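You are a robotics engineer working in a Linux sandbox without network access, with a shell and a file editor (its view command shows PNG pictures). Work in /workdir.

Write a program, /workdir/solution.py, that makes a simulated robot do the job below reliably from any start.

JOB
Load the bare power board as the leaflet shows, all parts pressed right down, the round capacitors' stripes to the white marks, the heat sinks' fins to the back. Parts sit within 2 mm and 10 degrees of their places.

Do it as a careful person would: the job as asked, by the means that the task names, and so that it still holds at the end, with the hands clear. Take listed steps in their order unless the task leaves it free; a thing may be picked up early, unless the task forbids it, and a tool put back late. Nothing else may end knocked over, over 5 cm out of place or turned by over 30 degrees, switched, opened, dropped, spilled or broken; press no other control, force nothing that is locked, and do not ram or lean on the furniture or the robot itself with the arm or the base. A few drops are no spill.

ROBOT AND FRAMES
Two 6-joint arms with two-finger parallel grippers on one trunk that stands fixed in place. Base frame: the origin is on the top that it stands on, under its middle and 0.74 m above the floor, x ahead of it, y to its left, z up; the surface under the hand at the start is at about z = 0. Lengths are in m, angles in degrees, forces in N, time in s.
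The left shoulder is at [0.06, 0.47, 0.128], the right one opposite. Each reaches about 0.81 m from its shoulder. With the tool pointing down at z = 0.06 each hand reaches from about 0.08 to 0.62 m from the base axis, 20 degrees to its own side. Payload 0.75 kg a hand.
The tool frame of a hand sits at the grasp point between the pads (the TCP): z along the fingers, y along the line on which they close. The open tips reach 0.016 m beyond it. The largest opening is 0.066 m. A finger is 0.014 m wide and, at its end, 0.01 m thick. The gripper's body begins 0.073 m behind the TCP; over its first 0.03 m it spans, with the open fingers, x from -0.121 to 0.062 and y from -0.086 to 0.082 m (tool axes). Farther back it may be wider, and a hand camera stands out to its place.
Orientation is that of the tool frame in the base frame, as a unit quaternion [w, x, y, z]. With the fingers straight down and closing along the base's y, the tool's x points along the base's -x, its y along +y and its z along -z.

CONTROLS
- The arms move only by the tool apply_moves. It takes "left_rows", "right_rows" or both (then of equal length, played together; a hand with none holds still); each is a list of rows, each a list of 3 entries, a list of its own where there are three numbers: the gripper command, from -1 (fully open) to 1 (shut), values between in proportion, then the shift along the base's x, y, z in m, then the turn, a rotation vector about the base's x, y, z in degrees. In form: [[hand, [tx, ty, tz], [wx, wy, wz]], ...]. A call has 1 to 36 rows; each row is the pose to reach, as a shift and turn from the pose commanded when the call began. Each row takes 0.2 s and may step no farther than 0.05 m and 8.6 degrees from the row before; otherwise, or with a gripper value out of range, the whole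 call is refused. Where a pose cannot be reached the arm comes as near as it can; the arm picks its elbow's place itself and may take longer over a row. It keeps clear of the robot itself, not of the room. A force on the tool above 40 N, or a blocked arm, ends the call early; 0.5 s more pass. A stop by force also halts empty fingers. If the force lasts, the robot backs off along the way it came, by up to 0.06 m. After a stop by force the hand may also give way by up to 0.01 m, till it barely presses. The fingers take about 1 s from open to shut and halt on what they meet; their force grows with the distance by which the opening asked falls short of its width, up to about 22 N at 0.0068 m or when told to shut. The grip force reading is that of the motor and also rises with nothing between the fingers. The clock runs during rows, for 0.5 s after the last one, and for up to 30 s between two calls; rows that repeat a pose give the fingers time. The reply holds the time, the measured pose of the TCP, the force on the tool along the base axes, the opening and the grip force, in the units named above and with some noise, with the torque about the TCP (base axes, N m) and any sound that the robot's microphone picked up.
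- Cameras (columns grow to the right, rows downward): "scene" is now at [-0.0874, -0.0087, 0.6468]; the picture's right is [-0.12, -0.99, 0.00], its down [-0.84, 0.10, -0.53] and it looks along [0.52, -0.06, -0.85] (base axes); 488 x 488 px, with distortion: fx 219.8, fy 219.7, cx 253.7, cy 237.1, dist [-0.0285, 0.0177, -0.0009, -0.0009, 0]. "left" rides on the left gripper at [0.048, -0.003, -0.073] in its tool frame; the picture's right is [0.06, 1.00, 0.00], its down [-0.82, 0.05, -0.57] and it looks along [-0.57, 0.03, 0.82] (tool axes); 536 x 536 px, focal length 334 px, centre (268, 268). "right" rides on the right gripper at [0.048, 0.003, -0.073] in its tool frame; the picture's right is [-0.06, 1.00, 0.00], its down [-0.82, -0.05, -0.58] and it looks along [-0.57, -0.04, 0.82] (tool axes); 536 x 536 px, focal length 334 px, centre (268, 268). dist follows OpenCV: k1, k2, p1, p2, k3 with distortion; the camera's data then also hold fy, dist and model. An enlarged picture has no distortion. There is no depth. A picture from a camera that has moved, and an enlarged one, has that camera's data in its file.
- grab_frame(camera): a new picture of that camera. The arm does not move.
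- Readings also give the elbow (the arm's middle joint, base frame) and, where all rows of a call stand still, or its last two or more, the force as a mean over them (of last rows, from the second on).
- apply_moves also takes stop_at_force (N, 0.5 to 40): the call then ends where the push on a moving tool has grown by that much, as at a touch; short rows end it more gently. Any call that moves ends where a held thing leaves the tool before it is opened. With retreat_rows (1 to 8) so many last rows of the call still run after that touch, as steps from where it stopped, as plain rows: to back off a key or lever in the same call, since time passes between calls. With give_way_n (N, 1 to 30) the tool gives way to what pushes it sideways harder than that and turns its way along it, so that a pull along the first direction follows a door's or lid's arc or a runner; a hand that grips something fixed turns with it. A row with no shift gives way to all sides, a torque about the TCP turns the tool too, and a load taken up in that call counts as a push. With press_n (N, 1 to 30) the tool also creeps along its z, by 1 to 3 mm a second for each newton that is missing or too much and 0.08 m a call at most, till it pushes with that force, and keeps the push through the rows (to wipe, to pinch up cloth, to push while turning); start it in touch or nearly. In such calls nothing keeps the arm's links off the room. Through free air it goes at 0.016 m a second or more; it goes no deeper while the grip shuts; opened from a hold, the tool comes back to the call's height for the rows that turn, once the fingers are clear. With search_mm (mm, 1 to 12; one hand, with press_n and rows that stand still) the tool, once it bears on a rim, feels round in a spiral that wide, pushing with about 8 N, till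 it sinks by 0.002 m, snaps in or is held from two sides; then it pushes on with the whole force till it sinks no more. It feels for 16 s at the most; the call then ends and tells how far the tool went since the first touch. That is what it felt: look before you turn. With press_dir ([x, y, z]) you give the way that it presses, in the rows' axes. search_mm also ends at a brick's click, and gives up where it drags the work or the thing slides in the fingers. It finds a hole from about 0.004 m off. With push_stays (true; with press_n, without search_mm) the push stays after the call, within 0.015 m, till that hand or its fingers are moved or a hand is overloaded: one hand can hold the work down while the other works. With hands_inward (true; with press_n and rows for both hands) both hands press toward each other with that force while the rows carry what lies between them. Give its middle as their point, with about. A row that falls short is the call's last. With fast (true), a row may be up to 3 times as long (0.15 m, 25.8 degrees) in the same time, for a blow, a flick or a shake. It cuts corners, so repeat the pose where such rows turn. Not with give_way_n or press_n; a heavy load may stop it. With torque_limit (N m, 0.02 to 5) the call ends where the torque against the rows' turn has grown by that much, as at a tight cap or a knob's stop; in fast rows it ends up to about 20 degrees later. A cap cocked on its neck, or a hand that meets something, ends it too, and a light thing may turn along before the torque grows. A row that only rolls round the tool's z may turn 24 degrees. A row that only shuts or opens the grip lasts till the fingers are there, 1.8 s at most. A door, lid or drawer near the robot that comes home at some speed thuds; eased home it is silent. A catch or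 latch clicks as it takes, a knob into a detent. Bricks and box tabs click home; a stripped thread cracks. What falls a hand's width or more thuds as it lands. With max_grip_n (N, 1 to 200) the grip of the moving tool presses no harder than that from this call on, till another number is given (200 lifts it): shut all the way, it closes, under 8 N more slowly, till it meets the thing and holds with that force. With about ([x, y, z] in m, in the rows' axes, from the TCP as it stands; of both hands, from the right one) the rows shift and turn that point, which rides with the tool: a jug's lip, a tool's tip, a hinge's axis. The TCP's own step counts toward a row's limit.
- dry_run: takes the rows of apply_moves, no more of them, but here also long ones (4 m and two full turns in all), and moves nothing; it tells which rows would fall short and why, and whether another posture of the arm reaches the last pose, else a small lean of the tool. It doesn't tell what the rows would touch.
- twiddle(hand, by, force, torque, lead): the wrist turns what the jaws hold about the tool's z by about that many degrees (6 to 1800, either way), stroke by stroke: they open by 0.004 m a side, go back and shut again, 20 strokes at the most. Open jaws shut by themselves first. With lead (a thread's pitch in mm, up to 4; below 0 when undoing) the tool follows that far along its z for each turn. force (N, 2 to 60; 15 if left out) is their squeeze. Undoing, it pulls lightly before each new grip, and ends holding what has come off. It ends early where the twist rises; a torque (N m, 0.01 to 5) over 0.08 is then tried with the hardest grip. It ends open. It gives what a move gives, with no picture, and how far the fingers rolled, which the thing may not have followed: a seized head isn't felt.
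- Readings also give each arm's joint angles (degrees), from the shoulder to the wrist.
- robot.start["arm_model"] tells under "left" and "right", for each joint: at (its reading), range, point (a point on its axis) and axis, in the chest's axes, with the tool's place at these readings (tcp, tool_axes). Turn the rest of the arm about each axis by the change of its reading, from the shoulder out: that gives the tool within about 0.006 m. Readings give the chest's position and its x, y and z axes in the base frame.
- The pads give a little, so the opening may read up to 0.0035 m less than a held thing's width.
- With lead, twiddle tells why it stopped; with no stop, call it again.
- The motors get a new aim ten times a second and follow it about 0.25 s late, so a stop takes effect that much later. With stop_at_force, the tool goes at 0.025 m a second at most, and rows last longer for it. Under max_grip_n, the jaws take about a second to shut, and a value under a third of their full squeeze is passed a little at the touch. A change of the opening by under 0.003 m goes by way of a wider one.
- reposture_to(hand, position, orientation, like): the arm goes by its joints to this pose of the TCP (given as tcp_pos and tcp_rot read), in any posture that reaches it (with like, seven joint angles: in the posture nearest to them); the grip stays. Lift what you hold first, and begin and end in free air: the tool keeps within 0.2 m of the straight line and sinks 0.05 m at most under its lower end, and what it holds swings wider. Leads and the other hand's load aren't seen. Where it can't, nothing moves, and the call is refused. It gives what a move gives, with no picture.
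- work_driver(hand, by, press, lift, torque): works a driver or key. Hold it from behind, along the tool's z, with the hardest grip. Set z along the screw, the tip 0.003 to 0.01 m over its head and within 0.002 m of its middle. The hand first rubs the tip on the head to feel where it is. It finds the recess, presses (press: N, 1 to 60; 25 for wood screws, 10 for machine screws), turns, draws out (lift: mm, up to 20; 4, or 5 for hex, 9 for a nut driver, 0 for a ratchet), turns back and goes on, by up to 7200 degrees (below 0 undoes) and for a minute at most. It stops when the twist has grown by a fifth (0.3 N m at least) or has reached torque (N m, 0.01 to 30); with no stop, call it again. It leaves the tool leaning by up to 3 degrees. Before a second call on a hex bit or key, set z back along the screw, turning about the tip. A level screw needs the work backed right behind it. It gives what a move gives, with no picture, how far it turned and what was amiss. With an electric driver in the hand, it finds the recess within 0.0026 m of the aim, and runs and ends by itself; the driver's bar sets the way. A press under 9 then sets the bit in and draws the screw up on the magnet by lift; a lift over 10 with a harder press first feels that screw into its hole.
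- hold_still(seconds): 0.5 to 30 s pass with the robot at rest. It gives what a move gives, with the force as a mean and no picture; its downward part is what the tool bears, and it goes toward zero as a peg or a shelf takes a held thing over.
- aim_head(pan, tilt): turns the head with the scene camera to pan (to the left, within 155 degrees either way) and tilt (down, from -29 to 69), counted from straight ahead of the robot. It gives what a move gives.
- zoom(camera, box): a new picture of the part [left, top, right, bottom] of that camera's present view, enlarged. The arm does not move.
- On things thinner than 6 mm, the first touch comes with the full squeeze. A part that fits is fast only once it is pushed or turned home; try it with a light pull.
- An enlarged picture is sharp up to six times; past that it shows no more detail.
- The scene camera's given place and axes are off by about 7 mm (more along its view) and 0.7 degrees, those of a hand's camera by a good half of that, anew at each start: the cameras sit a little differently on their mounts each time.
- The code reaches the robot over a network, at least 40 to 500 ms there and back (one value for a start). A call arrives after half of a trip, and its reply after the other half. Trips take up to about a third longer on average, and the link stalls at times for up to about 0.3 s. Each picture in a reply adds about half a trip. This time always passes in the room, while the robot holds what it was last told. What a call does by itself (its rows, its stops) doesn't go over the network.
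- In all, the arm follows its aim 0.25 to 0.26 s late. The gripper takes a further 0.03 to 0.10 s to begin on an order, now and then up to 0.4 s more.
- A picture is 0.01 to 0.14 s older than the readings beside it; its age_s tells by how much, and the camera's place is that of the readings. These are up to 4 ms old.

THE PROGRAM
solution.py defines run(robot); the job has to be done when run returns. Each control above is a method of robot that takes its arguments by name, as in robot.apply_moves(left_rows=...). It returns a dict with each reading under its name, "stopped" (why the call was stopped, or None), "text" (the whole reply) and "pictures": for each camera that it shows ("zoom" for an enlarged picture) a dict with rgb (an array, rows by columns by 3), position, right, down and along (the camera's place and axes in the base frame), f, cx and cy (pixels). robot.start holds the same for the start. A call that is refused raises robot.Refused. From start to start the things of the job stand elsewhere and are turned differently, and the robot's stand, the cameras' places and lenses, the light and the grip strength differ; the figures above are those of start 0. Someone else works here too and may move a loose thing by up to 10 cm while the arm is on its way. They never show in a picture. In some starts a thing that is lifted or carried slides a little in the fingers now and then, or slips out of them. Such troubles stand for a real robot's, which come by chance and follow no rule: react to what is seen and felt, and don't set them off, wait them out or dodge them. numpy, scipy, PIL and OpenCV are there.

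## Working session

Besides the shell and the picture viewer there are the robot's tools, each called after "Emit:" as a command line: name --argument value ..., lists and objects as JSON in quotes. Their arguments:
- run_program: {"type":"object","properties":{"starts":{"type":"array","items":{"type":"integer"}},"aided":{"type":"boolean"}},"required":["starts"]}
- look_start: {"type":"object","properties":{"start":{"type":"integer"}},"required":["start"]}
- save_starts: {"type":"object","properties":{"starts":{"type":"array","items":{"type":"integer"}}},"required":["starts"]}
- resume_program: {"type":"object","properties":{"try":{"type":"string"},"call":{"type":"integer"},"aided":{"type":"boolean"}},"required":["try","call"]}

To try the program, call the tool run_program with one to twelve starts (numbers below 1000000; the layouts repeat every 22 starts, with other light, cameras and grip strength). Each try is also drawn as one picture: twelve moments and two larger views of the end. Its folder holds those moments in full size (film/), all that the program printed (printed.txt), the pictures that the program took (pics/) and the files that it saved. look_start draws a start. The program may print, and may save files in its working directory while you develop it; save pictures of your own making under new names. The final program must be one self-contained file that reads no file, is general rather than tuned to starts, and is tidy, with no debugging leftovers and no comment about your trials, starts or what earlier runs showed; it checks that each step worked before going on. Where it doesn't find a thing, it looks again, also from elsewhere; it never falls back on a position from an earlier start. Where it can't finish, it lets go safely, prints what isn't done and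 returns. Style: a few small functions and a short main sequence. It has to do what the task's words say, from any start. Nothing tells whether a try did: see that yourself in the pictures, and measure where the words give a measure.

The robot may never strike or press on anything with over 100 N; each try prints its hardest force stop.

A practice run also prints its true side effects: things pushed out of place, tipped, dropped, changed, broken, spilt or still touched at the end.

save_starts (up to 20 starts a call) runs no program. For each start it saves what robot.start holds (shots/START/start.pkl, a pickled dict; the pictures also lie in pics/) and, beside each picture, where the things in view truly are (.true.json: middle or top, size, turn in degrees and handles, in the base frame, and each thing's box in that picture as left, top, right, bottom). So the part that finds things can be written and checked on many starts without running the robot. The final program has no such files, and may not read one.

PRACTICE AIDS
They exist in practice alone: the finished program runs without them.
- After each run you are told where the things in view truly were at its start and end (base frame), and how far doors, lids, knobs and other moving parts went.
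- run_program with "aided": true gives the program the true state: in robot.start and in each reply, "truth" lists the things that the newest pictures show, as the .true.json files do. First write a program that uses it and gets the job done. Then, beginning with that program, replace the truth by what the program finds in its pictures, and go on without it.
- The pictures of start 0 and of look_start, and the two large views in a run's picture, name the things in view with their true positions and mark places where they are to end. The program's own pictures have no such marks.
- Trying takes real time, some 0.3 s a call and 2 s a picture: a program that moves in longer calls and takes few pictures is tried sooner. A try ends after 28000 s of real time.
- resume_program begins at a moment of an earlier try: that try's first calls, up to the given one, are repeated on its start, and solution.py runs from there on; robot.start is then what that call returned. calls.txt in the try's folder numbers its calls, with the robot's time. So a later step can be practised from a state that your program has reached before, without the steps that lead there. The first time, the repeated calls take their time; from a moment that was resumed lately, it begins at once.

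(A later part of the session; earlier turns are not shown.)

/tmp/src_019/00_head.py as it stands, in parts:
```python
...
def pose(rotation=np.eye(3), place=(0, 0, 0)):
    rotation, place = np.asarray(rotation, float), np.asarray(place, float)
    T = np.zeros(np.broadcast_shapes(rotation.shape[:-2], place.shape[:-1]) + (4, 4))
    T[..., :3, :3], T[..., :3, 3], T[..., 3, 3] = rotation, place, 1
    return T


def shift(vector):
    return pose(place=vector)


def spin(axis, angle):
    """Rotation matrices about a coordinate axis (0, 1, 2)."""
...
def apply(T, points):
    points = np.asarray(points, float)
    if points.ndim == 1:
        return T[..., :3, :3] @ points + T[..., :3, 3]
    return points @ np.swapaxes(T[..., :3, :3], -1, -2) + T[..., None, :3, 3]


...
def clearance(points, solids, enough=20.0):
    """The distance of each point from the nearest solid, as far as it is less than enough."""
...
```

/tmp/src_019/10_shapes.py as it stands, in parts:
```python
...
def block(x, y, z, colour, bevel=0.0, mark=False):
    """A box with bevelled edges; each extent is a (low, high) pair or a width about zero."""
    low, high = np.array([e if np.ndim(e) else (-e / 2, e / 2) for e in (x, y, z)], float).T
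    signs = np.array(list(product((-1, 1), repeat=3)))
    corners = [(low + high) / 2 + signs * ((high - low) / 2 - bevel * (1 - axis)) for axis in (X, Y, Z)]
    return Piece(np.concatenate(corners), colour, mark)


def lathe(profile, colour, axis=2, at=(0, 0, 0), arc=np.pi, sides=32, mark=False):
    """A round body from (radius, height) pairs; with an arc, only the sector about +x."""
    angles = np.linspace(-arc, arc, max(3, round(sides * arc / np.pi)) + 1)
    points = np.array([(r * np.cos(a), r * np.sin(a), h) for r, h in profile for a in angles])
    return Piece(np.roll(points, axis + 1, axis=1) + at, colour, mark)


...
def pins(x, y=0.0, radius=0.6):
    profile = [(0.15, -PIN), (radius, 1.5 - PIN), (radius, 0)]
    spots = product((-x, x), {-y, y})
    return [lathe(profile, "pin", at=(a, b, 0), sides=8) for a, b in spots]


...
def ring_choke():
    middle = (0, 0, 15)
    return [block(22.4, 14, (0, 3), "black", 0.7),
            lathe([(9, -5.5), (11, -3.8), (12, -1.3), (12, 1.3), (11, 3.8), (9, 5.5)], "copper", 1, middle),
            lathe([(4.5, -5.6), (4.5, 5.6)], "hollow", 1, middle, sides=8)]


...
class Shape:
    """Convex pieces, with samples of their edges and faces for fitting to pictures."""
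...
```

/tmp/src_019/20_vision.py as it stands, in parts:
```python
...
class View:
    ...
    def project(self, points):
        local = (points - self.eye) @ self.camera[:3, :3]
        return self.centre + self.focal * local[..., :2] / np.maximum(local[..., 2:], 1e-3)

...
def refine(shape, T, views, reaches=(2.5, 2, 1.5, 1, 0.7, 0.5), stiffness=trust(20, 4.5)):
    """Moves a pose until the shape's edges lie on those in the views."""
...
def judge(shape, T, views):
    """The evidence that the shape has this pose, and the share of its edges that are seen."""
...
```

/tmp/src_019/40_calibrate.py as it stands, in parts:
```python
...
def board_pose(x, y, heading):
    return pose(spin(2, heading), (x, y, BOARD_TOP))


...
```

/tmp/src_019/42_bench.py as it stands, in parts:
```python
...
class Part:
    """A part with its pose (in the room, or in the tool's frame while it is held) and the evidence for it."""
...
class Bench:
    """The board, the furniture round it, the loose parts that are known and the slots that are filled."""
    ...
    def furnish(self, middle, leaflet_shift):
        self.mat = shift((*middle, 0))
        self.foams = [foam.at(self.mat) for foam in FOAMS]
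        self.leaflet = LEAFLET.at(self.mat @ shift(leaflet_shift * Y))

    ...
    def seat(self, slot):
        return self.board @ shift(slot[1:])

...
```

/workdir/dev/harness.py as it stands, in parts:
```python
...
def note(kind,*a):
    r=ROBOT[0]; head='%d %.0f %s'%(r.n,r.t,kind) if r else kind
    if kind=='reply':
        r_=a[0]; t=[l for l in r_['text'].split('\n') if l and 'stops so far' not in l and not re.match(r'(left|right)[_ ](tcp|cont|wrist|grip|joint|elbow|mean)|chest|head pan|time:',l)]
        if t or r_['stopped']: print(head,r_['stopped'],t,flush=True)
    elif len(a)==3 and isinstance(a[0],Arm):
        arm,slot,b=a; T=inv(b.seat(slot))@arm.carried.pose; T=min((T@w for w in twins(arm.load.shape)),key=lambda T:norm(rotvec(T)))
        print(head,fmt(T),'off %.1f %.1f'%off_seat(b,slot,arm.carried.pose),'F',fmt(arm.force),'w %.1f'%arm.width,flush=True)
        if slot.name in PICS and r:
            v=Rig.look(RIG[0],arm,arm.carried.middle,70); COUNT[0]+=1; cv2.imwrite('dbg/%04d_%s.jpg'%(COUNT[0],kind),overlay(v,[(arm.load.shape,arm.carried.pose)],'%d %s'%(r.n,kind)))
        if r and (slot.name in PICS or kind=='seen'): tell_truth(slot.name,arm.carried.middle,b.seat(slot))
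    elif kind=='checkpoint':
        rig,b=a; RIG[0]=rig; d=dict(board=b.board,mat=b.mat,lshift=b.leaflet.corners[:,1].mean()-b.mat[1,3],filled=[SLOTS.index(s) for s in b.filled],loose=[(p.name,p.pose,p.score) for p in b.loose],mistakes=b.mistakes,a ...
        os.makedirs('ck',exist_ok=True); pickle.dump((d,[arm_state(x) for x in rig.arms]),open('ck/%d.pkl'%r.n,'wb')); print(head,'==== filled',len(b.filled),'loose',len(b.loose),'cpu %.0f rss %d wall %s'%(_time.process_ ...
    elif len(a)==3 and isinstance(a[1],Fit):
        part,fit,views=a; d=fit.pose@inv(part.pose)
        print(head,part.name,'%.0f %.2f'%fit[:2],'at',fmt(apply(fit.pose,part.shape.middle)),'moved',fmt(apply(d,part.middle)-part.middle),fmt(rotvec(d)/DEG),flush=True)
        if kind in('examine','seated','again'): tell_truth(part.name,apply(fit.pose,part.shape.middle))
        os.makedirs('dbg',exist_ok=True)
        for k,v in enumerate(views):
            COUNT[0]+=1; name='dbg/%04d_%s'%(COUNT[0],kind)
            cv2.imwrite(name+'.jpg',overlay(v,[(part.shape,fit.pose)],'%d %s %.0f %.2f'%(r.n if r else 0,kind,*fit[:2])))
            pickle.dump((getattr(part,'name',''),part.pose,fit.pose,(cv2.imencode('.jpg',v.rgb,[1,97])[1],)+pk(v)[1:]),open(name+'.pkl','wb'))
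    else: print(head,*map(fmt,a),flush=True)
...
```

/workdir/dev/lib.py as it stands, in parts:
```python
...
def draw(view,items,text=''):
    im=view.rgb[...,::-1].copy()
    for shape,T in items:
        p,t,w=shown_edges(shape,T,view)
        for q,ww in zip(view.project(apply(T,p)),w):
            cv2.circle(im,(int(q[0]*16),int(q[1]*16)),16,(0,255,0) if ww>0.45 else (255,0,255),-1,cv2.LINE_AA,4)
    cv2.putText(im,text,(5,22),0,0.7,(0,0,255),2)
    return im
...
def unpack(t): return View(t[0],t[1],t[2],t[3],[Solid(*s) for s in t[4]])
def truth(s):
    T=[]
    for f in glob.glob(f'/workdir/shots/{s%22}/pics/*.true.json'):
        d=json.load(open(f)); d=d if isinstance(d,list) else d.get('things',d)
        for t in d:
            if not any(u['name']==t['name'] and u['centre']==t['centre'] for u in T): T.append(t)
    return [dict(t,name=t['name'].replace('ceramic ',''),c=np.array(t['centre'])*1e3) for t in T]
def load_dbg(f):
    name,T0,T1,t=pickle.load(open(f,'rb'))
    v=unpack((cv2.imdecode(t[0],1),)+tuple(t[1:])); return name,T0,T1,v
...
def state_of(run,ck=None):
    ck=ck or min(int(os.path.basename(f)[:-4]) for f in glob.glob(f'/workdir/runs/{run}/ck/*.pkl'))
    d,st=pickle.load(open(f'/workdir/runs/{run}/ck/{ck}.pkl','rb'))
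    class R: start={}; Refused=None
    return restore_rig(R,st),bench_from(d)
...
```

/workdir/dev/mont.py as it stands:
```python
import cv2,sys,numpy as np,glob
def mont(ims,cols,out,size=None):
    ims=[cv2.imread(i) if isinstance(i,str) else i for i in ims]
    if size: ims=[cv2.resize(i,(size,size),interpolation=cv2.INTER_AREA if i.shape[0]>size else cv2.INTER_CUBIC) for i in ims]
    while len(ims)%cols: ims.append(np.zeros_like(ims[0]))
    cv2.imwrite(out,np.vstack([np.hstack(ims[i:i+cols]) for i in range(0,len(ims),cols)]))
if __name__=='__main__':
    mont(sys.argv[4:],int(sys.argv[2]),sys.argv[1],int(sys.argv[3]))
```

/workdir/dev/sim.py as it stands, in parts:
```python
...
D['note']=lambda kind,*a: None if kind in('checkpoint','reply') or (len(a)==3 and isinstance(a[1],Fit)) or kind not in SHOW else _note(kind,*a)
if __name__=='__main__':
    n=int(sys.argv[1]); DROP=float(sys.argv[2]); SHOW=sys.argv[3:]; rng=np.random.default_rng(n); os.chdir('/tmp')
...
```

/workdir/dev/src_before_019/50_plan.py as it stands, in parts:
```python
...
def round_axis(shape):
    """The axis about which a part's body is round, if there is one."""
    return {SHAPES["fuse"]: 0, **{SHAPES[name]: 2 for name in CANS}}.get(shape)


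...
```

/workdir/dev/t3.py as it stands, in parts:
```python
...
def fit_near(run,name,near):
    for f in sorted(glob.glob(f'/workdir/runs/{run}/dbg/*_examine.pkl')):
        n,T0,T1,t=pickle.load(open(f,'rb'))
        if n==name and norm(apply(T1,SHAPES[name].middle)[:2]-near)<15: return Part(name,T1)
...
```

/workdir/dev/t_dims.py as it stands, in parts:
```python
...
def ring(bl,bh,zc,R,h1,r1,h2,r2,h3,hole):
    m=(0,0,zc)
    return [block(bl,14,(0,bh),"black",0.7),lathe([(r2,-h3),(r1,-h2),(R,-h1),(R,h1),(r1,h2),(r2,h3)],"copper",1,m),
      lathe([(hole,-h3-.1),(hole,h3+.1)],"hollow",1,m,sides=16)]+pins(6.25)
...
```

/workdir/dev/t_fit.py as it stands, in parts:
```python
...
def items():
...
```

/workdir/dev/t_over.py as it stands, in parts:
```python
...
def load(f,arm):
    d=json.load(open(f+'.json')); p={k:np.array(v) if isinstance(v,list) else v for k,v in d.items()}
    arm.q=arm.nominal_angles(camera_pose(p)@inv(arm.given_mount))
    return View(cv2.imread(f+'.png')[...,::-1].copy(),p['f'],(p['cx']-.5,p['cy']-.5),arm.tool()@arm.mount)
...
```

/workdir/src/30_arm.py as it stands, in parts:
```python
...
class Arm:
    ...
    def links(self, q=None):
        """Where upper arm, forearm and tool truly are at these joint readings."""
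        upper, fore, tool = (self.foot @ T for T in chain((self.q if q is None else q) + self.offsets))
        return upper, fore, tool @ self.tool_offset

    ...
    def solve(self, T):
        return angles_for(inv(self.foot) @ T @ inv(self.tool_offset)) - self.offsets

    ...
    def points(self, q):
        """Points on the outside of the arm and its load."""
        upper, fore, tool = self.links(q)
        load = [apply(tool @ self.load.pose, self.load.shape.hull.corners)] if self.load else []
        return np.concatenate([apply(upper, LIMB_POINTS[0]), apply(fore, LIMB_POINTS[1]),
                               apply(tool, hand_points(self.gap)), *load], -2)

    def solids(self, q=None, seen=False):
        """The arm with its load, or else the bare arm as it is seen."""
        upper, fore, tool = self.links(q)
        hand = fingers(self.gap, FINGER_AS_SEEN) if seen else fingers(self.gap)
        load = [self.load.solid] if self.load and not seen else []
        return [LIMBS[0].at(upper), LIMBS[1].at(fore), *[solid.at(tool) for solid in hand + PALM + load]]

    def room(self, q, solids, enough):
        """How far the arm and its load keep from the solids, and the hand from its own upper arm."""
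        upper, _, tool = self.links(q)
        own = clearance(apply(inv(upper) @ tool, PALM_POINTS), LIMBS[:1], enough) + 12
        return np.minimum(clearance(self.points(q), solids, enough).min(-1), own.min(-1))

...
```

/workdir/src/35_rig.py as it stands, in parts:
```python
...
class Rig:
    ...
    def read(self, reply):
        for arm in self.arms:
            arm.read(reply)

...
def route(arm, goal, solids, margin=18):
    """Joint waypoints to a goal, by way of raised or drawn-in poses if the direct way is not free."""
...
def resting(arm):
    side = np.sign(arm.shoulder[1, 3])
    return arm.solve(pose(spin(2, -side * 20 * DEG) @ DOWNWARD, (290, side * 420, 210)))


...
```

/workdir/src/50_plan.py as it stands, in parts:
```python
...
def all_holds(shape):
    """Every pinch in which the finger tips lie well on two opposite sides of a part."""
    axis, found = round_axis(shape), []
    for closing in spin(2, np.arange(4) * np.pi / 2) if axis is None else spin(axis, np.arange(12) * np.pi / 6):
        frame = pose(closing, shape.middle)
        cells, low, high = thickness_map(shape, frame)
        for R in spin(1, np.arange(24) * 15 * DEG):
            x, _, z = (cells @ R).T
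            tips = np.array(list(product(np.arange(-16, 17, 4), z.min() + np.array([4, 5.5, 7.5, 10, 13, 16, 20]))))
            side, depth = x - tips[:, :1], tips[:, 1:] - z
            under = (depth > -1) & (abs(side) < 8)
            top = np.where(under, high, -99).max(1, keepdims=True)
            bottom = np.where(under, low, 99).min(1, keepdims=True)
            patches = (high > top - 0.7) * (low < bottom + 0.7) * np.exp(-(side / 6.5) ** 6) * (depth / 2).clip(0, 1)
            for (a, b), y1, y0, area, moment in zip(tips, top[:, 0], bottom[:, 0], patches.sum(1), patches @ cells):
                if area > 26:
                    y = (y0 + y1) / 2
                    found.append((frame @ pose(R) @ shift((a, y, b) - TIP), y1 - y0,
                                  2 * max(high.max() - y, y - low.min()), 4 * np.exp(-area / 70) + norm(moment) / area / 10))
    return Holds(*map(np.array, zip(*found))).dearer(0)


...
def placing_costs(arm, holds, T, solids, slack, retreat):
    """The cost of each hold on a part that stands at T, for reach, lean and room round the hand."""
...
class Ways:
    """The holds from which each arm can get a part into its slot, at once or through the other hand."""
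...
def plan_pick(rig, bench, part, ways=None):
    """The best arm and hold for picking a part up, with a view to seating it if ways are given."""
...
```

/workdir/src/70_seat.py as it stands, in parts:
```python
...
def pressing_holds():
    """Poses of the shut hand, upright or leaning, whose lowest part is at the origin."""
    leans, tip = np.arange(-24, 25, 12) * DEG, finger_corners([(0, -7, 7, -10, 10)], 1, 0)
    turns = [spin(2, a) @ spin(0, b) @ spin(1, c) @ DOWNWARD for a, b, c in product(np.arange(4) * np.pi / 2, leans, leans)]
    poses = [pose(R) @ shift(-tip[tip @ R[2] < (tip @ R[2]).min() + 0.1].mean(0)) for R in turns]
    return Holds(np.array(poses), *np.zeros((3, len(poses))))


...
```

```bash
cd /workdir/dev; cat > t6.py <<'E'
import sys; exec(open('t3.py').read().split('for run,ck')[0])
rig,bench=state_of('019_start6',272); part=fit_near('019_start6','heat sink',(189,-590)); bench.loose=[p for p in bench.loose if norm(p.middle-part.middle)>10]+[part]
cost,arm,hold=plan_pick(rig,bench,part); q=arm.solve(part.pose@hold.poses[0]@shift(-55*Z)); print(arm.q/DEG,q/DEG,arm.opening,arm.load)
S=bench.no_go
for q0 in (arm.q,resting(arm)):
    path=np.linspace(q0,q,12); print(arm.room(path,S,30).round()); 
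    upper,_,tool=arm.links(path); print(' own',(clearance(apply(inv(upper)@tool,PALM_POINTS),LIMBS[:1],30)+12).min(-1).round())
    r=np.array([clearance(arm.points(path),[s],30).min(-1) for s in S]); print(' which',r.argmin(0),len(S))
    arm.q=q0; print(route(arm,q,S) is not None)
E
python3 t6.py
```

```text
[-59.47 -10.67 145.71  14.11  53.76  37.32] [-46.22 -27.17 145.04   0.64  60.38  60.55] 56.0 None
[-24. -24. -25. -25. -20. -15. -10.  -5.  -0.   5.  10.  15.]
 own [42. 42. 42. 42. 42. 42. 42. 42. 41. 39. 36. 34.]
 which [41 41 41 41 41 41 41 41 41 41 41 41] 42
False
[30. 30. 30. 30. 30. 30. 30. 30. 30. 30. 26. 15.]
 own [42. 42. 42. 42. 42. 42. 42. 42. 42. 42. 42. 34.]
 which [ 0  0  0  0  0  0  0  0  0  0 41 41] 42
True
```

```bash
cd /workdir/dev; grep -h "====" ../runs/019_start3/log.txt | tail -2; (timeout 560 python3 sim.py 3 0.01 room > /tmp/a.txt 2>&1 &  timeout 560 python3 sim.py 5 0.02 room > /tmp/b.txt 2>&1; wait); tail -n 15 /tmp/a.txt /tmp/b.txt | cut -c1-170
```

```text
752 1434 checkpoint ==== filled 2 loose 23 cpu 529 rss 238 wall 16:00
841 1619 checkpoint ==== filled 3 loose 23 cpu 618 rss 238 wall 16:04
==> /tmp/a.txt <==
111 199 room bridge rectifier (505.1 51.9 10.0)(48.4 94.8 94.8)
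all parts are seated
sim time 1001 calls 555 cpu 91

==> /tmp/b.txt <==
no way was found to use the fuse; trying again
235 458 room fuse (224.7 -58.2 10.3)(41.8 -100.8 -100.8)
246 480 room fuse (224.9 -57.7 10.4)(41.8 -100.8 -100.8)
257 501 room fuse (224.8 -57.9 11.4)(41.8 -100.8 -100.8)
no way was found to use the fuse; trying again
268 523 room fuse (224.9 -57.7 11.2)(41.8 -100.8 -100.8)
279 544 room fuse (225.0 -57.3 12.3)(41.8 -100.8 -100.8)
290 566 room fuse (224.8 -57.9 11.1)(41.8 -100.8 -100.8)
no way was found to use the fuse; trying again
301 587 room fuse (225.1 -57.2 11.4)(41.8 -100.8 -100.8)
312 609 room fuse (224.7 -58.1 11.6)(41.8 -100.8 -100.8)
323 630 room fuse (224.8 -57.9 11.9)(41.8 -100.8 -100.8)
no way was found to use the fuse; trying again
not loaded: fuse, fuse cover, output header, mains header, bridge rectifier, relay, mains capacitor, mains capacitor, ring choke, line choke, output capacitor, output cap
sim time 649 calls 333 cpu 157
```

```bash
cd /workdir/dev; head -8 /tmp/b.txt | cut -c1-150; cat > t7.py <<'E'
import sys; a=sys.argv; sys.argv=a[:1]; exec(open('t4.py').read()); sys.argv=a
for xy,yaw in (((350,15),90),((350,15),-90),((350,-185),90),((300,165),90),((350,115),90),((350,115),-90)):
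  for d in (-10,10):
    bench=Bench(board_pose(*xy,(yaw+d)*DEG)); bench.furnish(xy,0); w=Ways(rig,bench,SLOTS[0]); out=[]
    for dy in (-80,0,80):
      for h in (0,45,90):
        p=Part('fuse',pose(spin(2,h*DEG),(xy[0]-133,xy[1]+dy,10.2))); bench.loose=[p]; c,arm,hold=plan_pick(rig,bench,p,w); out.append('%.0f'%min(c,99))
    print(xy,yaw+d,[(len(v),round(v.costs.min(initial=99),1)) for v in w.seating.values()],' '.join(out),flush=True)
E
python3 t7.py
```

```text
3 7 room fuse (261.6 -433.0 10.2)(26.7 -112.4 -112.4)
15 28 room fuse (225.4 -58.6 11.5)(41.7 -100.9 -100.9)
26 50 room fuse (225.0 -57.4 11.6)(41.8 -100.8 -100.8)
no way was found to use the fuse; trying again
37 71 room fuse (224.7 -58.2 11.1)(41.8 -100.8 -100.8)
48 93 room fuse (224.8 -58.0 12.2)(41.8 -100.8 -100.8)
59 114 room fuse (224.8 -57.9 11.4)(41.8 -100.8 -100.8)
no way was found to use the fuse; trying again
(350, 15) 80 [(48, np.float64(6.8)), (144, np.float64(3.0))] 5 6 6 5 5 5 99 99 99
(350, 15) 100 [(96, np.float64(5.1)), (96, np.float64(4.0))] 99 99 99 99 99 99 99 99 99
(350, 15) -100 [(144, np.float64(3.0)), (72, np.float64(4.0))] 5 6 6 5 5 5 5 5 5
(350, 15) -80 [(144, np.float64(2.9)), (144, np.float64(4.0))] 5 5 5 5 5 5 5 5 6
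(350, -185) 80 [(0, np.float64(99.0)), (144, np.float64(3.0))] 5 6 6 5 5 5 5 5 5
(350, -185) 100 [(0, np.float64(99.0)), (144, np.float64(3.0))] 5 5 5 5 5 5 5 5 6
(300, 165) 80 [(144, np.float64(3.0)), (48, np.float64(6.7))] 5 6 6 5 5 5 5 5 5
(300, 165) 100 [(144, np.float64(3.0)), (0, np.float64(99.0))] 5 5 5 5 5 5 5 5 6
(350, 115) 80 [(144, np.float64(3.0)), (96, np.float64(5.9))] 5 6 6 5 5 5 5 5 5
(350, 115) 100 [(144, np.float64(3.0)), (0, np.float64(99.0))] 5 5 5 5 5 5 5 5 6
(350, 115) -100 [(144, np.float64(3.0)), (0, np.float64(99.0))] 5 6 6 5 5 5 5 5 5
(350, 115) -80 [(144, np.float64(2.9)), (48, np.float64(7.3))] 5 5 5 5 5 5 5 5 6
```

```bash
cd /workdir; python3 - <<'E'
p='src/50_plan.py'; s=open(p).read()
s=s.replace('''    axis, found = round_axis(shape), []
    for closing''','''    axis, found = round_axis(shape), []
    leans, depths = (48, np.arange(4, 10, 0.75)) if axis == 0 else (24, np.array([4, 5.5, 7.5, 10, 13, 16, 20]))
    for closing''')
s=s.replace('''for R in spin(1, np.arange(24) * 15 * DEG):''','''for R in spin(1, np.arange(leans) * 2 * np.pi / leans):''')
s=s.replace('''z.min() + np.array([4, 5.5, 7.5, 10, 13, 16, 20]))))''','''z.min() + depths)))''')
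open(p,'w').write(s)
E
cd dev; python3 t7.py | sed 's/np.float64//g'; python3 -c "
from lib import *
print([(n,*[(int(t['c'][0]),int(t['c'][1]),t['yaw']) for t in truth(n) if 'board' in t['name']][:1]) for n in range(20)])"
```

```text
(350, 15) 80 [(0, (99.0)), (384, (2.9))] 5 6 6 5 5 5 99 7 7
(350, 15) 100 [(48, (5.2)), (240, (3.4))] 7 7 7 7 7 7 99 7 7
(350, 15) -100 [(384, (2.9)), (24, (4.1))] 5 6 6 5 5 5 5 5 5
(350, 15) -80 [(384, (2.8)), (384, (3.3))] 5 5 5 5 5 5 5 5 6
(350, -185) 80 [(0, (99.0)), (384, (2.9))] 5 6 6 5 5 5 5 5 5
(350, -185) 100 [(0, (99.0)), (384, (2.9))] 5 5 5 5 5 5 5 5 6
(300, 165) 80 [(384, (2.9)), (0, (99.0))] 5 6 6 5 5 5 5 5 5
(300, 165) 100 [(384, (2.8)), (0, (99.0))] 5 5 5 5 5 5 5 5 6
(350, 115) 80 [(384, (2.9)), (48, (6.0))] 5 6 6 5 5 5 5 5 5
(350, 115) 100 [(384, (2.9)), (0, (99.0))] 5 5 5 5 5 5 5 5 6
(350, 115) -100 [(384, (2.9)), (0, (99.0))] 5 6 6 5 5 5 5 5 5
(350, 115) -80 [(384, (2.8)), (0, (99.0))] 5 5 5 5 5 5 5 5 6
[(0, (350, -85, -90.0)), (1, (350, 15, -90.0)), (2, (350, 15, -90.0)), (3, (350, -35, -90.0)), (4, (350, 115, -90.0)), (5, (358, 22, 99.0)), (6, (350, -185, -90.0)), (7, (335, 124, 80.0)), (8, (350, 15, -90.0)), (9, (403, 23, -88.0)), (10, (350, 15, -90.0)), (11, (350, 115, -90.0)), (12, (300, 165, -90.0)), (13, (300, 65, -90.0)), (14, (350, 115, -90.0)), (15, (350, 65, -90.0)), (16, (350, 15, -90.0)), (17, (350, 15, -90.0)), (18, (341, 105, -90.0)), (19, (350, 15, -90.0))]
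```

```bash
cd /workdir/dev; cat > t8.py <<'E'
import sys; a=sys.argv; sys.argv=a[:1]; exec(open('t4.py').read()); sys.argv=a
cases=[((358,22),99,(350,15)),((403,23),-88,(350,15)),((400,0),95,(350,15)),((335,124),80,(350,115))]
for xy,yaw,mat in cases[int(a[1])::2]:
    bench=Bench(board_pose(*xy,yaw*DEG)); bench.furnish(mat,0); out=[]
    for i,slot in enumerate(SLOTS):
        bench.filled=SLOTS[:i]; w=Ways(rig,bench,slot); bench.filled=SLOTS[:i+1]
        h=pressing_holds(); over=bench.seat(slot)@shift((SHAPES[slot.name].middle+SHAPES[slot.name].half+3)*Z)
        pc=min(placing_costs(arm,h,over,bench.solids(),0,40).min() for arm in rig.arms)
        out.append('%s %s p%.0f'%(slot.name[:9],'/'.join('%.0f'%v.costs.min(initial=99) for v in w.seating.values()),min(pc,99)))
    print(xy,yaw,' | '.join(out),flush=True)
E
python3 t8.py 0 > /tmp/a.txt & python3 t8.py 1 > /tmp/b.txt; wait; cat /tmp/a.txt /tmp/b.txt
```

```text
(358, 22) 99 fuse 5/4 p1 | fuse cove 4/2 p1 | output he 1/10 p0 | mains hea 5/2 p1 | bridge re 2/1 p0 | relay 1/2 p0 | mains cap 2/1 p1 | mains cap 2/4 p1 | ring chok 1/3 p0 | line chok 3/1 p0 | output ca 1/2 p0 | output ca 1/3 p0 | output ca 1/4 p0 | standby t 1/7 p0 | main tran 1/1 p0 | heat sink 1/1 p0 | heat sink 1/2 p0 | reservoir 4/1 p0 | reservoir 2/1 p0
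(400, 0) 95 fuse 99/4 p1 | fuse cove 6/2 p1 | output he 1/20 p0 | mains hea 8/2 p1 | bridge re 3/1 p0 | relay 2/2 p1 | mains cap 3/2 p1 | mains cap 3/4 p1 | ring chok 1/3 p1 | line chok 6/1 p0 | output ca 1/2 p0 | output ca 1/3 p0 | output ca 1/4 p0 | standby t 2/7 p1 | main tran 2/2 p1 | heat sink 2/1 p0 | heat sink 1/2 p0 | reservoir 4/1 p0 | reservoir 3/1 p0
(403, 23) -88 fuse 3/4 p0 | fuse cove 1/3 p0 | output he 3/1 p0 | mains hea 1/5 p0 | bridge re 1/99 p0 | relay 1/2 p0 | mains cap 1/3 p0 | mains cap 1/1 p0 | ring chok 1/1 p0 | line chok 1/5 p0 | output ca 2/2 p1 | output ca 3/1 p0 | output ca 3/1 p0 | standby t 2/1 p0 | main tran 2/3 p1 | heat sink 2/15 p1 | heat sink 4/3 p1 | reservoir 1/7 p0 | reservoir 1/4 p0
(335, 124) 80 fuse 3/6 p0 | fuse cove 1/4 p0 | output he 1/99 p0 | mains hea 2/2 p1 | bridge re 1/1 p0 | relay 1/4 p0 | mains cap 1/2 p0 | mains cap 1/5 p0 | ring chok 1/6 p0 | line chok 1/1 p0 | output ca 1/6 p0 | output ca 1/99 p0 | output ca 1/99 p0 | standby t 1/8 p0 | main tran 1/5 p0 | heat sink 1/99 p0 | heat sink 1/99 p0 | reservoir 1/1 p0 | reservoir 1/2 p0
```

```bash
cd /workdir; ls runs/019_start3 runs/019_start3/film runs/024_start3/film; python3 - <<'E'
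import cv2,glob
fs=sorted(glob.glob('/workdir/runs/019_start3/film/*')); print(cv2.imread(fs[0]).shape,cv2.imread(fs[-1]).shape)
E
```

```text
runs/019_start3:
calls.txt
ck
dbg
film.png
log.txt
printed.txt
solution.py

runs/024_start3/film:
00_0s.png
01_0s.png
02_0s.png
03_21s.png
04_21s.png
05_21s.png
06_21s.png
07_21s.png
08_21s.png
09_21s.png
10_21s.png
11_21s.pngls: cannot access 'runs/019_start3/film': No such file or directory
Traceback (most recent call last):
  File "<stdin>", line 2, in <module>
IndexError: list index out of range
```

View /workdir/runs/019_start3/film.png

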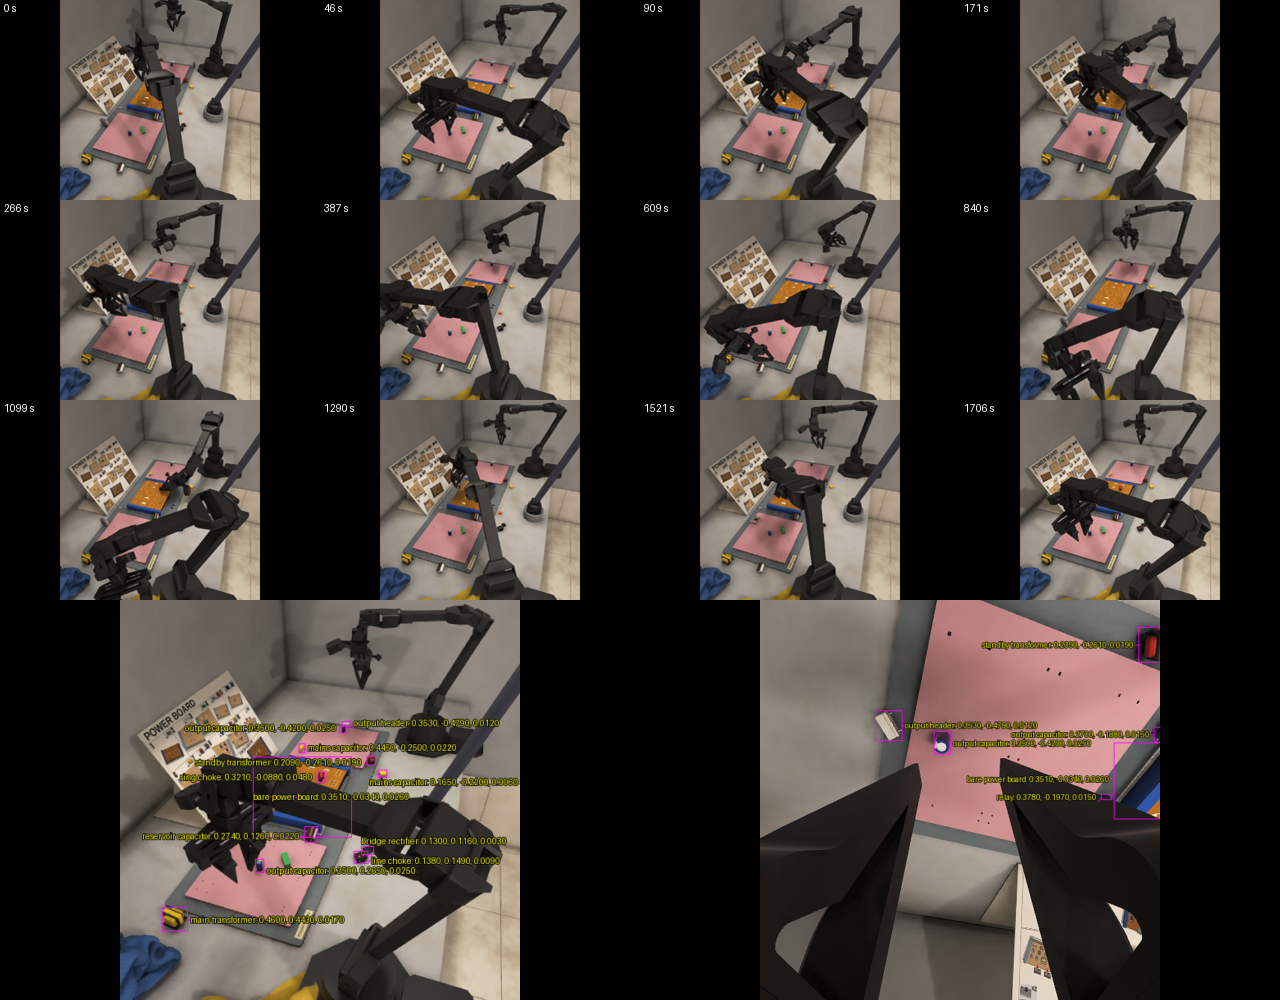

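```bash
cd /workdir/dev; grep -h "ring choke" ../runs/019*/log.txt | grep -E "spot|examine|first" | awk '{print $3,$6,$7,$9,$10,$11}' | sort -k2 -n -r | head -24 | paste - - - ; python3 - <<'E'
from lib import *
fs=[]
for f in sorted(glob.glob('/workdir/runs/019*/dbg/*.pkl')):
    try: n,T0,T1,t=pickle.load(open(f,'rb'))
    except Exception: continue
    if n=='ring choke':
        v=unpack((cv2.imdecode(t[0],1),)+tuple(t[1:])); sc=judge(SHAPES[n],T1,[v]); fs.append((sc[0],sc[1],f))
fs.sort(reverse=True); pickle.dump(fs,open('/tmp/ring.pkl','wb')); print(len(fs)); 
seen=set(); out=[]
for a,b,f in fs:
    k=(f.split('/')[3],f.split('_')[-1])
    if k in seen or a<0: continue
    seen.add(k); n,T0,T1,v=load_dbg(f); c=v.project(apply(T1,SHAPES[n].middle)); r=int(v.focal*24/norm(apply(T1,SHAPES[n].middle)-v.eye))
    crop=lambda im: cv2.resize(cv2.getRectSubPix(im,(2*r,2*r),tuple(map(float,c))),(250,250))
    raw=crop(v.rgb[...,::-1].copy()); cv2.putText(raw,'%s %.0f %.2f'%(k[0][4:],a,b),(3,14),0,.5,(0,0,255),1); out.append(np.vstack([raw,crop(draw(v,[(SHAPES[n],T1)]))]))
out=out[:12]; out+=[out[0]*0]*(12-len(out)); cv2.imwrite('/tmp/m.png',np.vstack([np.hstack(out[:6]),np.hstack(out[6:])]))
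E
```

```text
examine 97 0.66 (376.2 172.7 51.0)	examine 86 0.53 (447.4 -493.8 12.2)	examine 86 0.52 (447.4 -493.7 11.7)
examine 80 0.54 (155.6 -104.8 3.7)	spot 67 0.68 (435.3 -307.7 11.6)	first 66 0.63 (155.5 -103.6 1.1)
spot 62 0.67 (448.8 -495.3 9.5)	spot 61 0.65 (155.6 -105.2 6.7)	first 59 0.81 (376.2 173.2 51.6)
first 56 0.62 (449.1 -494.5 8.5)	first 56 0.58 (448.3 -492.9 10.0)	spot 55 0.57 (167.3 -7.5 8.7)
spot 52 0.62 (179.6 -367.0 11.5)	spot 52 0.57 (448.5 -494.0 8.0)	spot 52 0.57 (167.8 37.7 5.1)
spot 44 0.62 (479.8 -420.5 9.5)	spot 43 0.51 (446.9 -494.4 9.6)	spot 42 0.53 (447.9 -493.7 7.5)
first 41 0.51 (447.1 -494.1 10.2)	spot 40 0.60 (271.8 -86.9 16.0)	spot 28 0.56 (279.7 -143.2 43.2)
first 27 0.54 (273.2 -156.0 54.6)	first 24 0.51 (427.6 -86.7 56.9)	first 22 0.54 (316.9 427.0 15.5)
103
```

View /tmp/m.png

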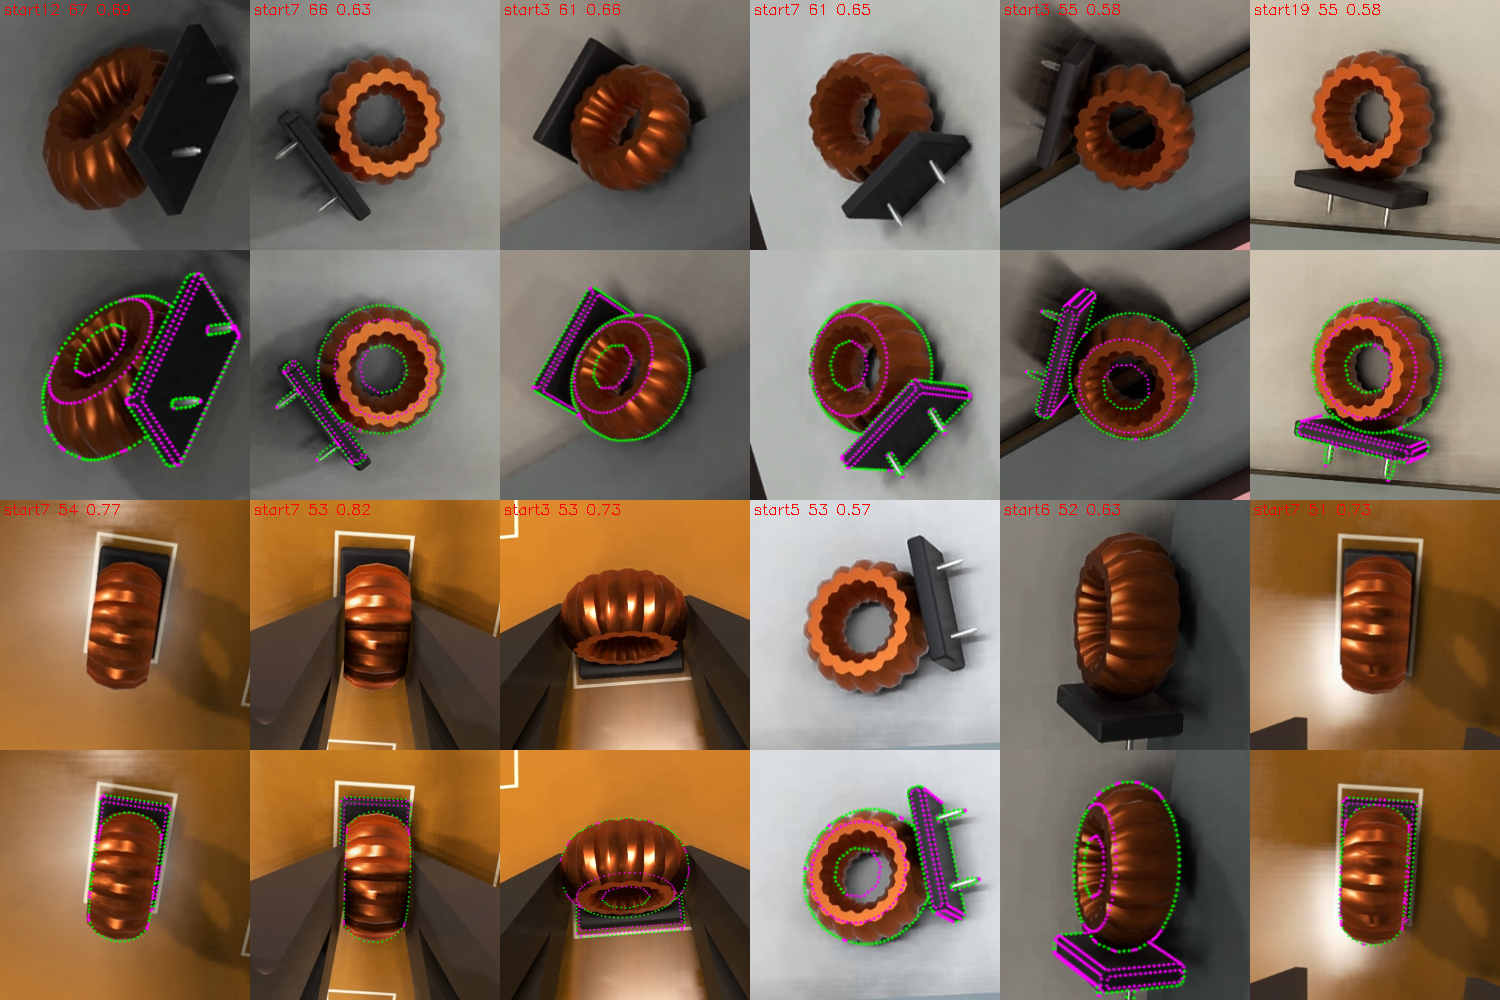

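```bash
cd /workdir/dev; cat > t9.py <<'E'
from lib import *
fs=pickle.load(open('/tmp/ring.pkl','rb')); data=[]; cnt={}
for a,b,f in fs:
    k=(f.split('/')[3],f.split('_')[-1]); cnt[k]=cnt.get(k,0)+1
    if a>38 and cnt[k]<=2: n,T0,T1,v=load_dbg(f); data.append([T1,v])
data=data[int(sys.argv[1])::2][:13]; print(len(data))
P=dict(R=12,r2=11,h2=3.8,rf=9,hf=5.5,hole=6.6,zc=15,bl=22.4,bw=14,bh=3,pin=6.25)
def make(p):
    m=(0,0,p['zc'])
    return Shape([block(p['bl'],p['bw'],(0,p['bh']),'black',.7),lathe([(p['rf'],-p['hf']),(p['r2'],-p['h2']),(p['R'],-1.3),(p['R'],1.3),(p['r2'],p['h2']),(p['rf'],p['hf'])],'copper',1,m),lathe([(p['hole'],-p['hf']-.1),(p['hole'],p['hf']+.1)],'hollow',1,m,sides=16)]+pins(p['pin']))
def ev(p,keep=False):
    sh=make(p); out=[]
    for d in data:
        T=refine(sh,d[0],[d[1]],(1.5,1,.7,.5)); out.append(judge(sh,T,[d[1]]))
        if keep: d[0]=T
    return np.mean(out,0)
print('old',np.mean([judge(SHAPES['ring choke'],T,[v]) for T,v in data],0)); best=ev(P,True); print(best)
for step in (.5,.3):
    for k in ('R','r2','rf','hole','zc','hf','h2','bl','bw','bh'):
        for s in (-step,step):
            ok=False
            while True:
                Q={**P,k:P[k]+s}; e=ev(Q)
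                if e[0]>best[0]+.05: P,best,ok=Q,ev(Q,True),True
                else: break
            if ok: break
    print({k:round(v,2) for k,v in P.items()},best,flush=True)
E
python3 t9.py 0 > /tmp/a.txt & python3 t9.py 1 > /tmp/b.txt; wait; cat /tmp/a.txt /tmp/b.txt
```

```text
13
old [52.42  0.65]
[53.78  0.66]
{'R': 12, 'r2': 11, 'h2': 4.3, 'rf': 10.0, 'hf': 5.5, 'hole': 7.6, 'zc': 15, 'bl': 22.4, 'bw': 14, 'bh': 3, 'pin': 6.25} [60.25  0.69]
{'R': 12, 'r2': 11, 'h2': 4.0, 'rf': 9.7, 'hf': 5.8, 'hole': 7.6, 'zc': 15, 'bl': 22.4, 'bw': 14.3, 'bh': 3, 'pin': 6.25} [64.29  0.72]
13
old [51.47  0.64]
[53.24  0.65]
{'R': 12, 'r2': 11, 'h2': 2.8, 'rf': 10.0, 'hf': 5.5, 'hole': 7.6, 'zc': 15, 'bl': 22.4, 'bw': 14, 'bh': 3, 'pin': 6.25} [63.51  0.69]
{'R': 12, 'r2': 11, 'h2': 2.8, 'rf': 10.0, 'hf': 5.5, 'hole': 7.6, 'zc': 15, 'bl': 22.4, 'bw': 14.3, 'bh': 3, 'pin': 6.25} [63.84  0.69]
```

```bash
cd /workdir; python3 - <<'E'
p='src/10_shapes.py'; s=open(p).read()
s=s.replace('''    return [block(22.4, 14, (0, 3), "black", 0.7),
            lathe([(9, -5.5), (11, -3.8), (12, -1.3), (12, 1.3), (11, 3.8), (9, 5.5)], "copper", 1, middle),
            lathe([(4.5, -5.6), (4.5, 5.6)], "hollow", 1, middle, sides=8)]''','''    return [block(22.4, 14.2, (0, 3), "black", 0.7),
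            lathe([(9.8, -5.7), (11.1, -3.8), (12, -1.3), (12, 1.3), (11.1, 3.8), (9.8, 5.7)], "copper", 1, middle),
            lathe([(7.6, -5.8), (7.6, 5.8)], "hollow", 1, middle, sides=16)]''')
open(p,'w').write(s)
import re,glob,collections,numpy as np
D=collections.defaultdict(list)
for f in glob.glob('runs/019*/log.txt'):
    for l in open(f):
        m=re.match(r'\d+ \d+ (spot|first|examine|again|inspect|seated) ([a-z ]+) (-?\d+) ([\d.]+) at',l)
        if m: D[m[2],m[1]].append((int(m[3]),float(m[4])))
for name in sorted({k[0] for k in D}):
    print('%-20s'%name,end='')
    for kind in('spot','examine','again','inspect'):
        v=np.array([x for x in D[name,kind] if x[0]>(25 if kind in('spot','examine') else -99)])
        print(' %s n%-3d'%(kind[:3],len(v)),'%3.0f %3.0f %.2f %.2f |'%(v[:,0].min(),np.median(v[:,0]),v[:,1].min(),np.median(v[:,1])) if len(v) else ' '*17+'|',end='')
    print()
E
```

```text
bridge rectifier     spo n7    30  50 0.69 0.81 | exa n2    74  75 0.70 0.71 | aga n6    26  34 0.73 0.78 | ins n6    32  34 0.81 0.85 |
fuse                 spo n4    30  32 0.69 0.72 | exa n11   44  60 0.64 0.69 | aga n13   15  34 0.62 0.74 | ins n35   14  24 0.62 0.77 |
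fuse cover           spo n8    36  73 0.69 0.75 | exa n4    87 110 0.70 0.76 | aga n4    44  60 0.77 0.81 | ins n12   38  60 0.82 0.84 |
heat sink            spo n19   32 110 0.47 0.71 | exa n10   63 176 0.62 0.64 | aga n17   89 113 0.68 0.77 | ins n34  -60 106 0.41 0.76 |
line choke           spo n8    55  87 0.61 0.78 | exa n1   171 171 0.77 0.77 | aga n2    66  74 0.73 0.77 | ins n5    62  76 0.72 0.76 |
main transformer     spo n7    79 111 0.64 0.69 | exa n3   213 221 0.68 0.68 | aga n3   119 139 0.72 0.79 | ins n8   103 120 0.72 0.76 |
mains capacitor      spo n19   30  67 0.63 0.77 | exa n1   150 150 0.76 0.76 | aga n2    74  75 0.85 0.86 | ins n5    54  60 0.79 0.86 |
mains header         spo n8    43  57 0.69 0.75 | exa n8    72 119 0.64 0.78 | aga n13   37  54 0.76 0.86 | ins n23   23  47 0.55 0.83 |
output capacitor     spo n24   31  60 0.69 0.79 | exa n2    84 102 0.73 0.76 | aga n2    67  72 0.88 0.88 | ins n6    51  58 0.81 0.85 |
output header        spo n8    34  42 0.60 0.72 | exa n13   56 127 0.69 0.76 | aga n5    67  81 0.81 0.83 | ins n14   57  68 0.72 0.83 |
relay                spo n7    39  61 0.68 0.82 | exa n2   102 104 0.75 0.78 | aga n1    62  62 0.88 0.88 | ins n3    44  45 0.82 0.84 |
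reservoir capacitor  spo n18   30  47 0.39 0.67 | exa n5    32  71 0.70 0.73 | aga n8    24  64 0.68 0.78 | ins n10   18  74 0.68 0.78 |
ring choke           spo n12   28  52 0.51 0.58 | exa n4    80  86 0.52 0.54 | aga n4    28  41 0.54 0.59 | ins n9    47  48 0.60 0.67 |
standby transformer  spo n8    32  55 0.53 0.59 | exa n4   114 118 0.61 0.62 | aga n0                    | ins n0                    |
```

```bash
cd /workdir/dev; cat > t10.py <<'E'
from lib import *
def best_views(name,pat='019*',per=1,kinds=None):
    fs=[]
    for f in sorted(glob.glob(f'/workdir/runs/{pat}/dbg/*.pkl')):
        try: n,T0,T1,t=pickle.load(open(f,'rb'))
        except Exception: continue
        if n==name and (not kinds or f.split('_')[-1][:-4] in kinds):
            v=unpack((cv2.imdecode(t[0],1),)+tuple(t[1:])); sc=judge(SHAPES[n],T1,[v]); fs.append((sc[0],sc[1],f))
    fs.sort(reverse=True); cnt={}; out=[]
    for a,b,f in fs:
        k=(f.split('/')[3],f.split('_')[-1]); cnt[k]=cnt.get(k,0)+1
        if cnt[k]<=per and a>15: out.append((a,b,f))
    return out
def tile(f,size=250):
    n,T0,T1,v=load_dbg(f); a,b=judge(SHAPES[n],T1,[v]); c=v.project(apply(T1,SHAPES[n].middle)); r=int(v.focal*(SHAPES[n].radius+3)/norm(apply(T1,SHAPES[n].middle)-v.eye))
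    crop=lambda im: cv2.resize(cv2.getRectSubPix(im,(2*r,2*r),tuple(map(float,c))),(size,size))
    raw=crop(v.rgb[...,::-1].copy()); cv2.putText(raw,'%s %s %.0f %.2f'%(f.split('/')[3].split('start')[1],f.split('/')[-1][:8],a,b),(3,14),0,.5,(0,0,255),1); return np.vstack([raw,crop(draw(v,[(SHAPES[n],T1)]))])
def sheet(fs,cols=6,size=250,out='/tmp/m.png'):
    t=[tile(f,size) for f in fs]; t+=[t[0]*0]*(-len(t)%cols); cv2.imwrite(out,np.vstack([np.hstack(t[i:i+cols]) for i in range(0,len(t),cols)]))
if __name__=='__main__':
    fs=[]
    for name in sys.argv[1:]: fs+=[f for a,b,f in best_views(name)][:5]
    sheet(fs,5,300)
E
python3 t10.py "standby transformer" "reservoir capacitor"
```

```text
(no output)
```

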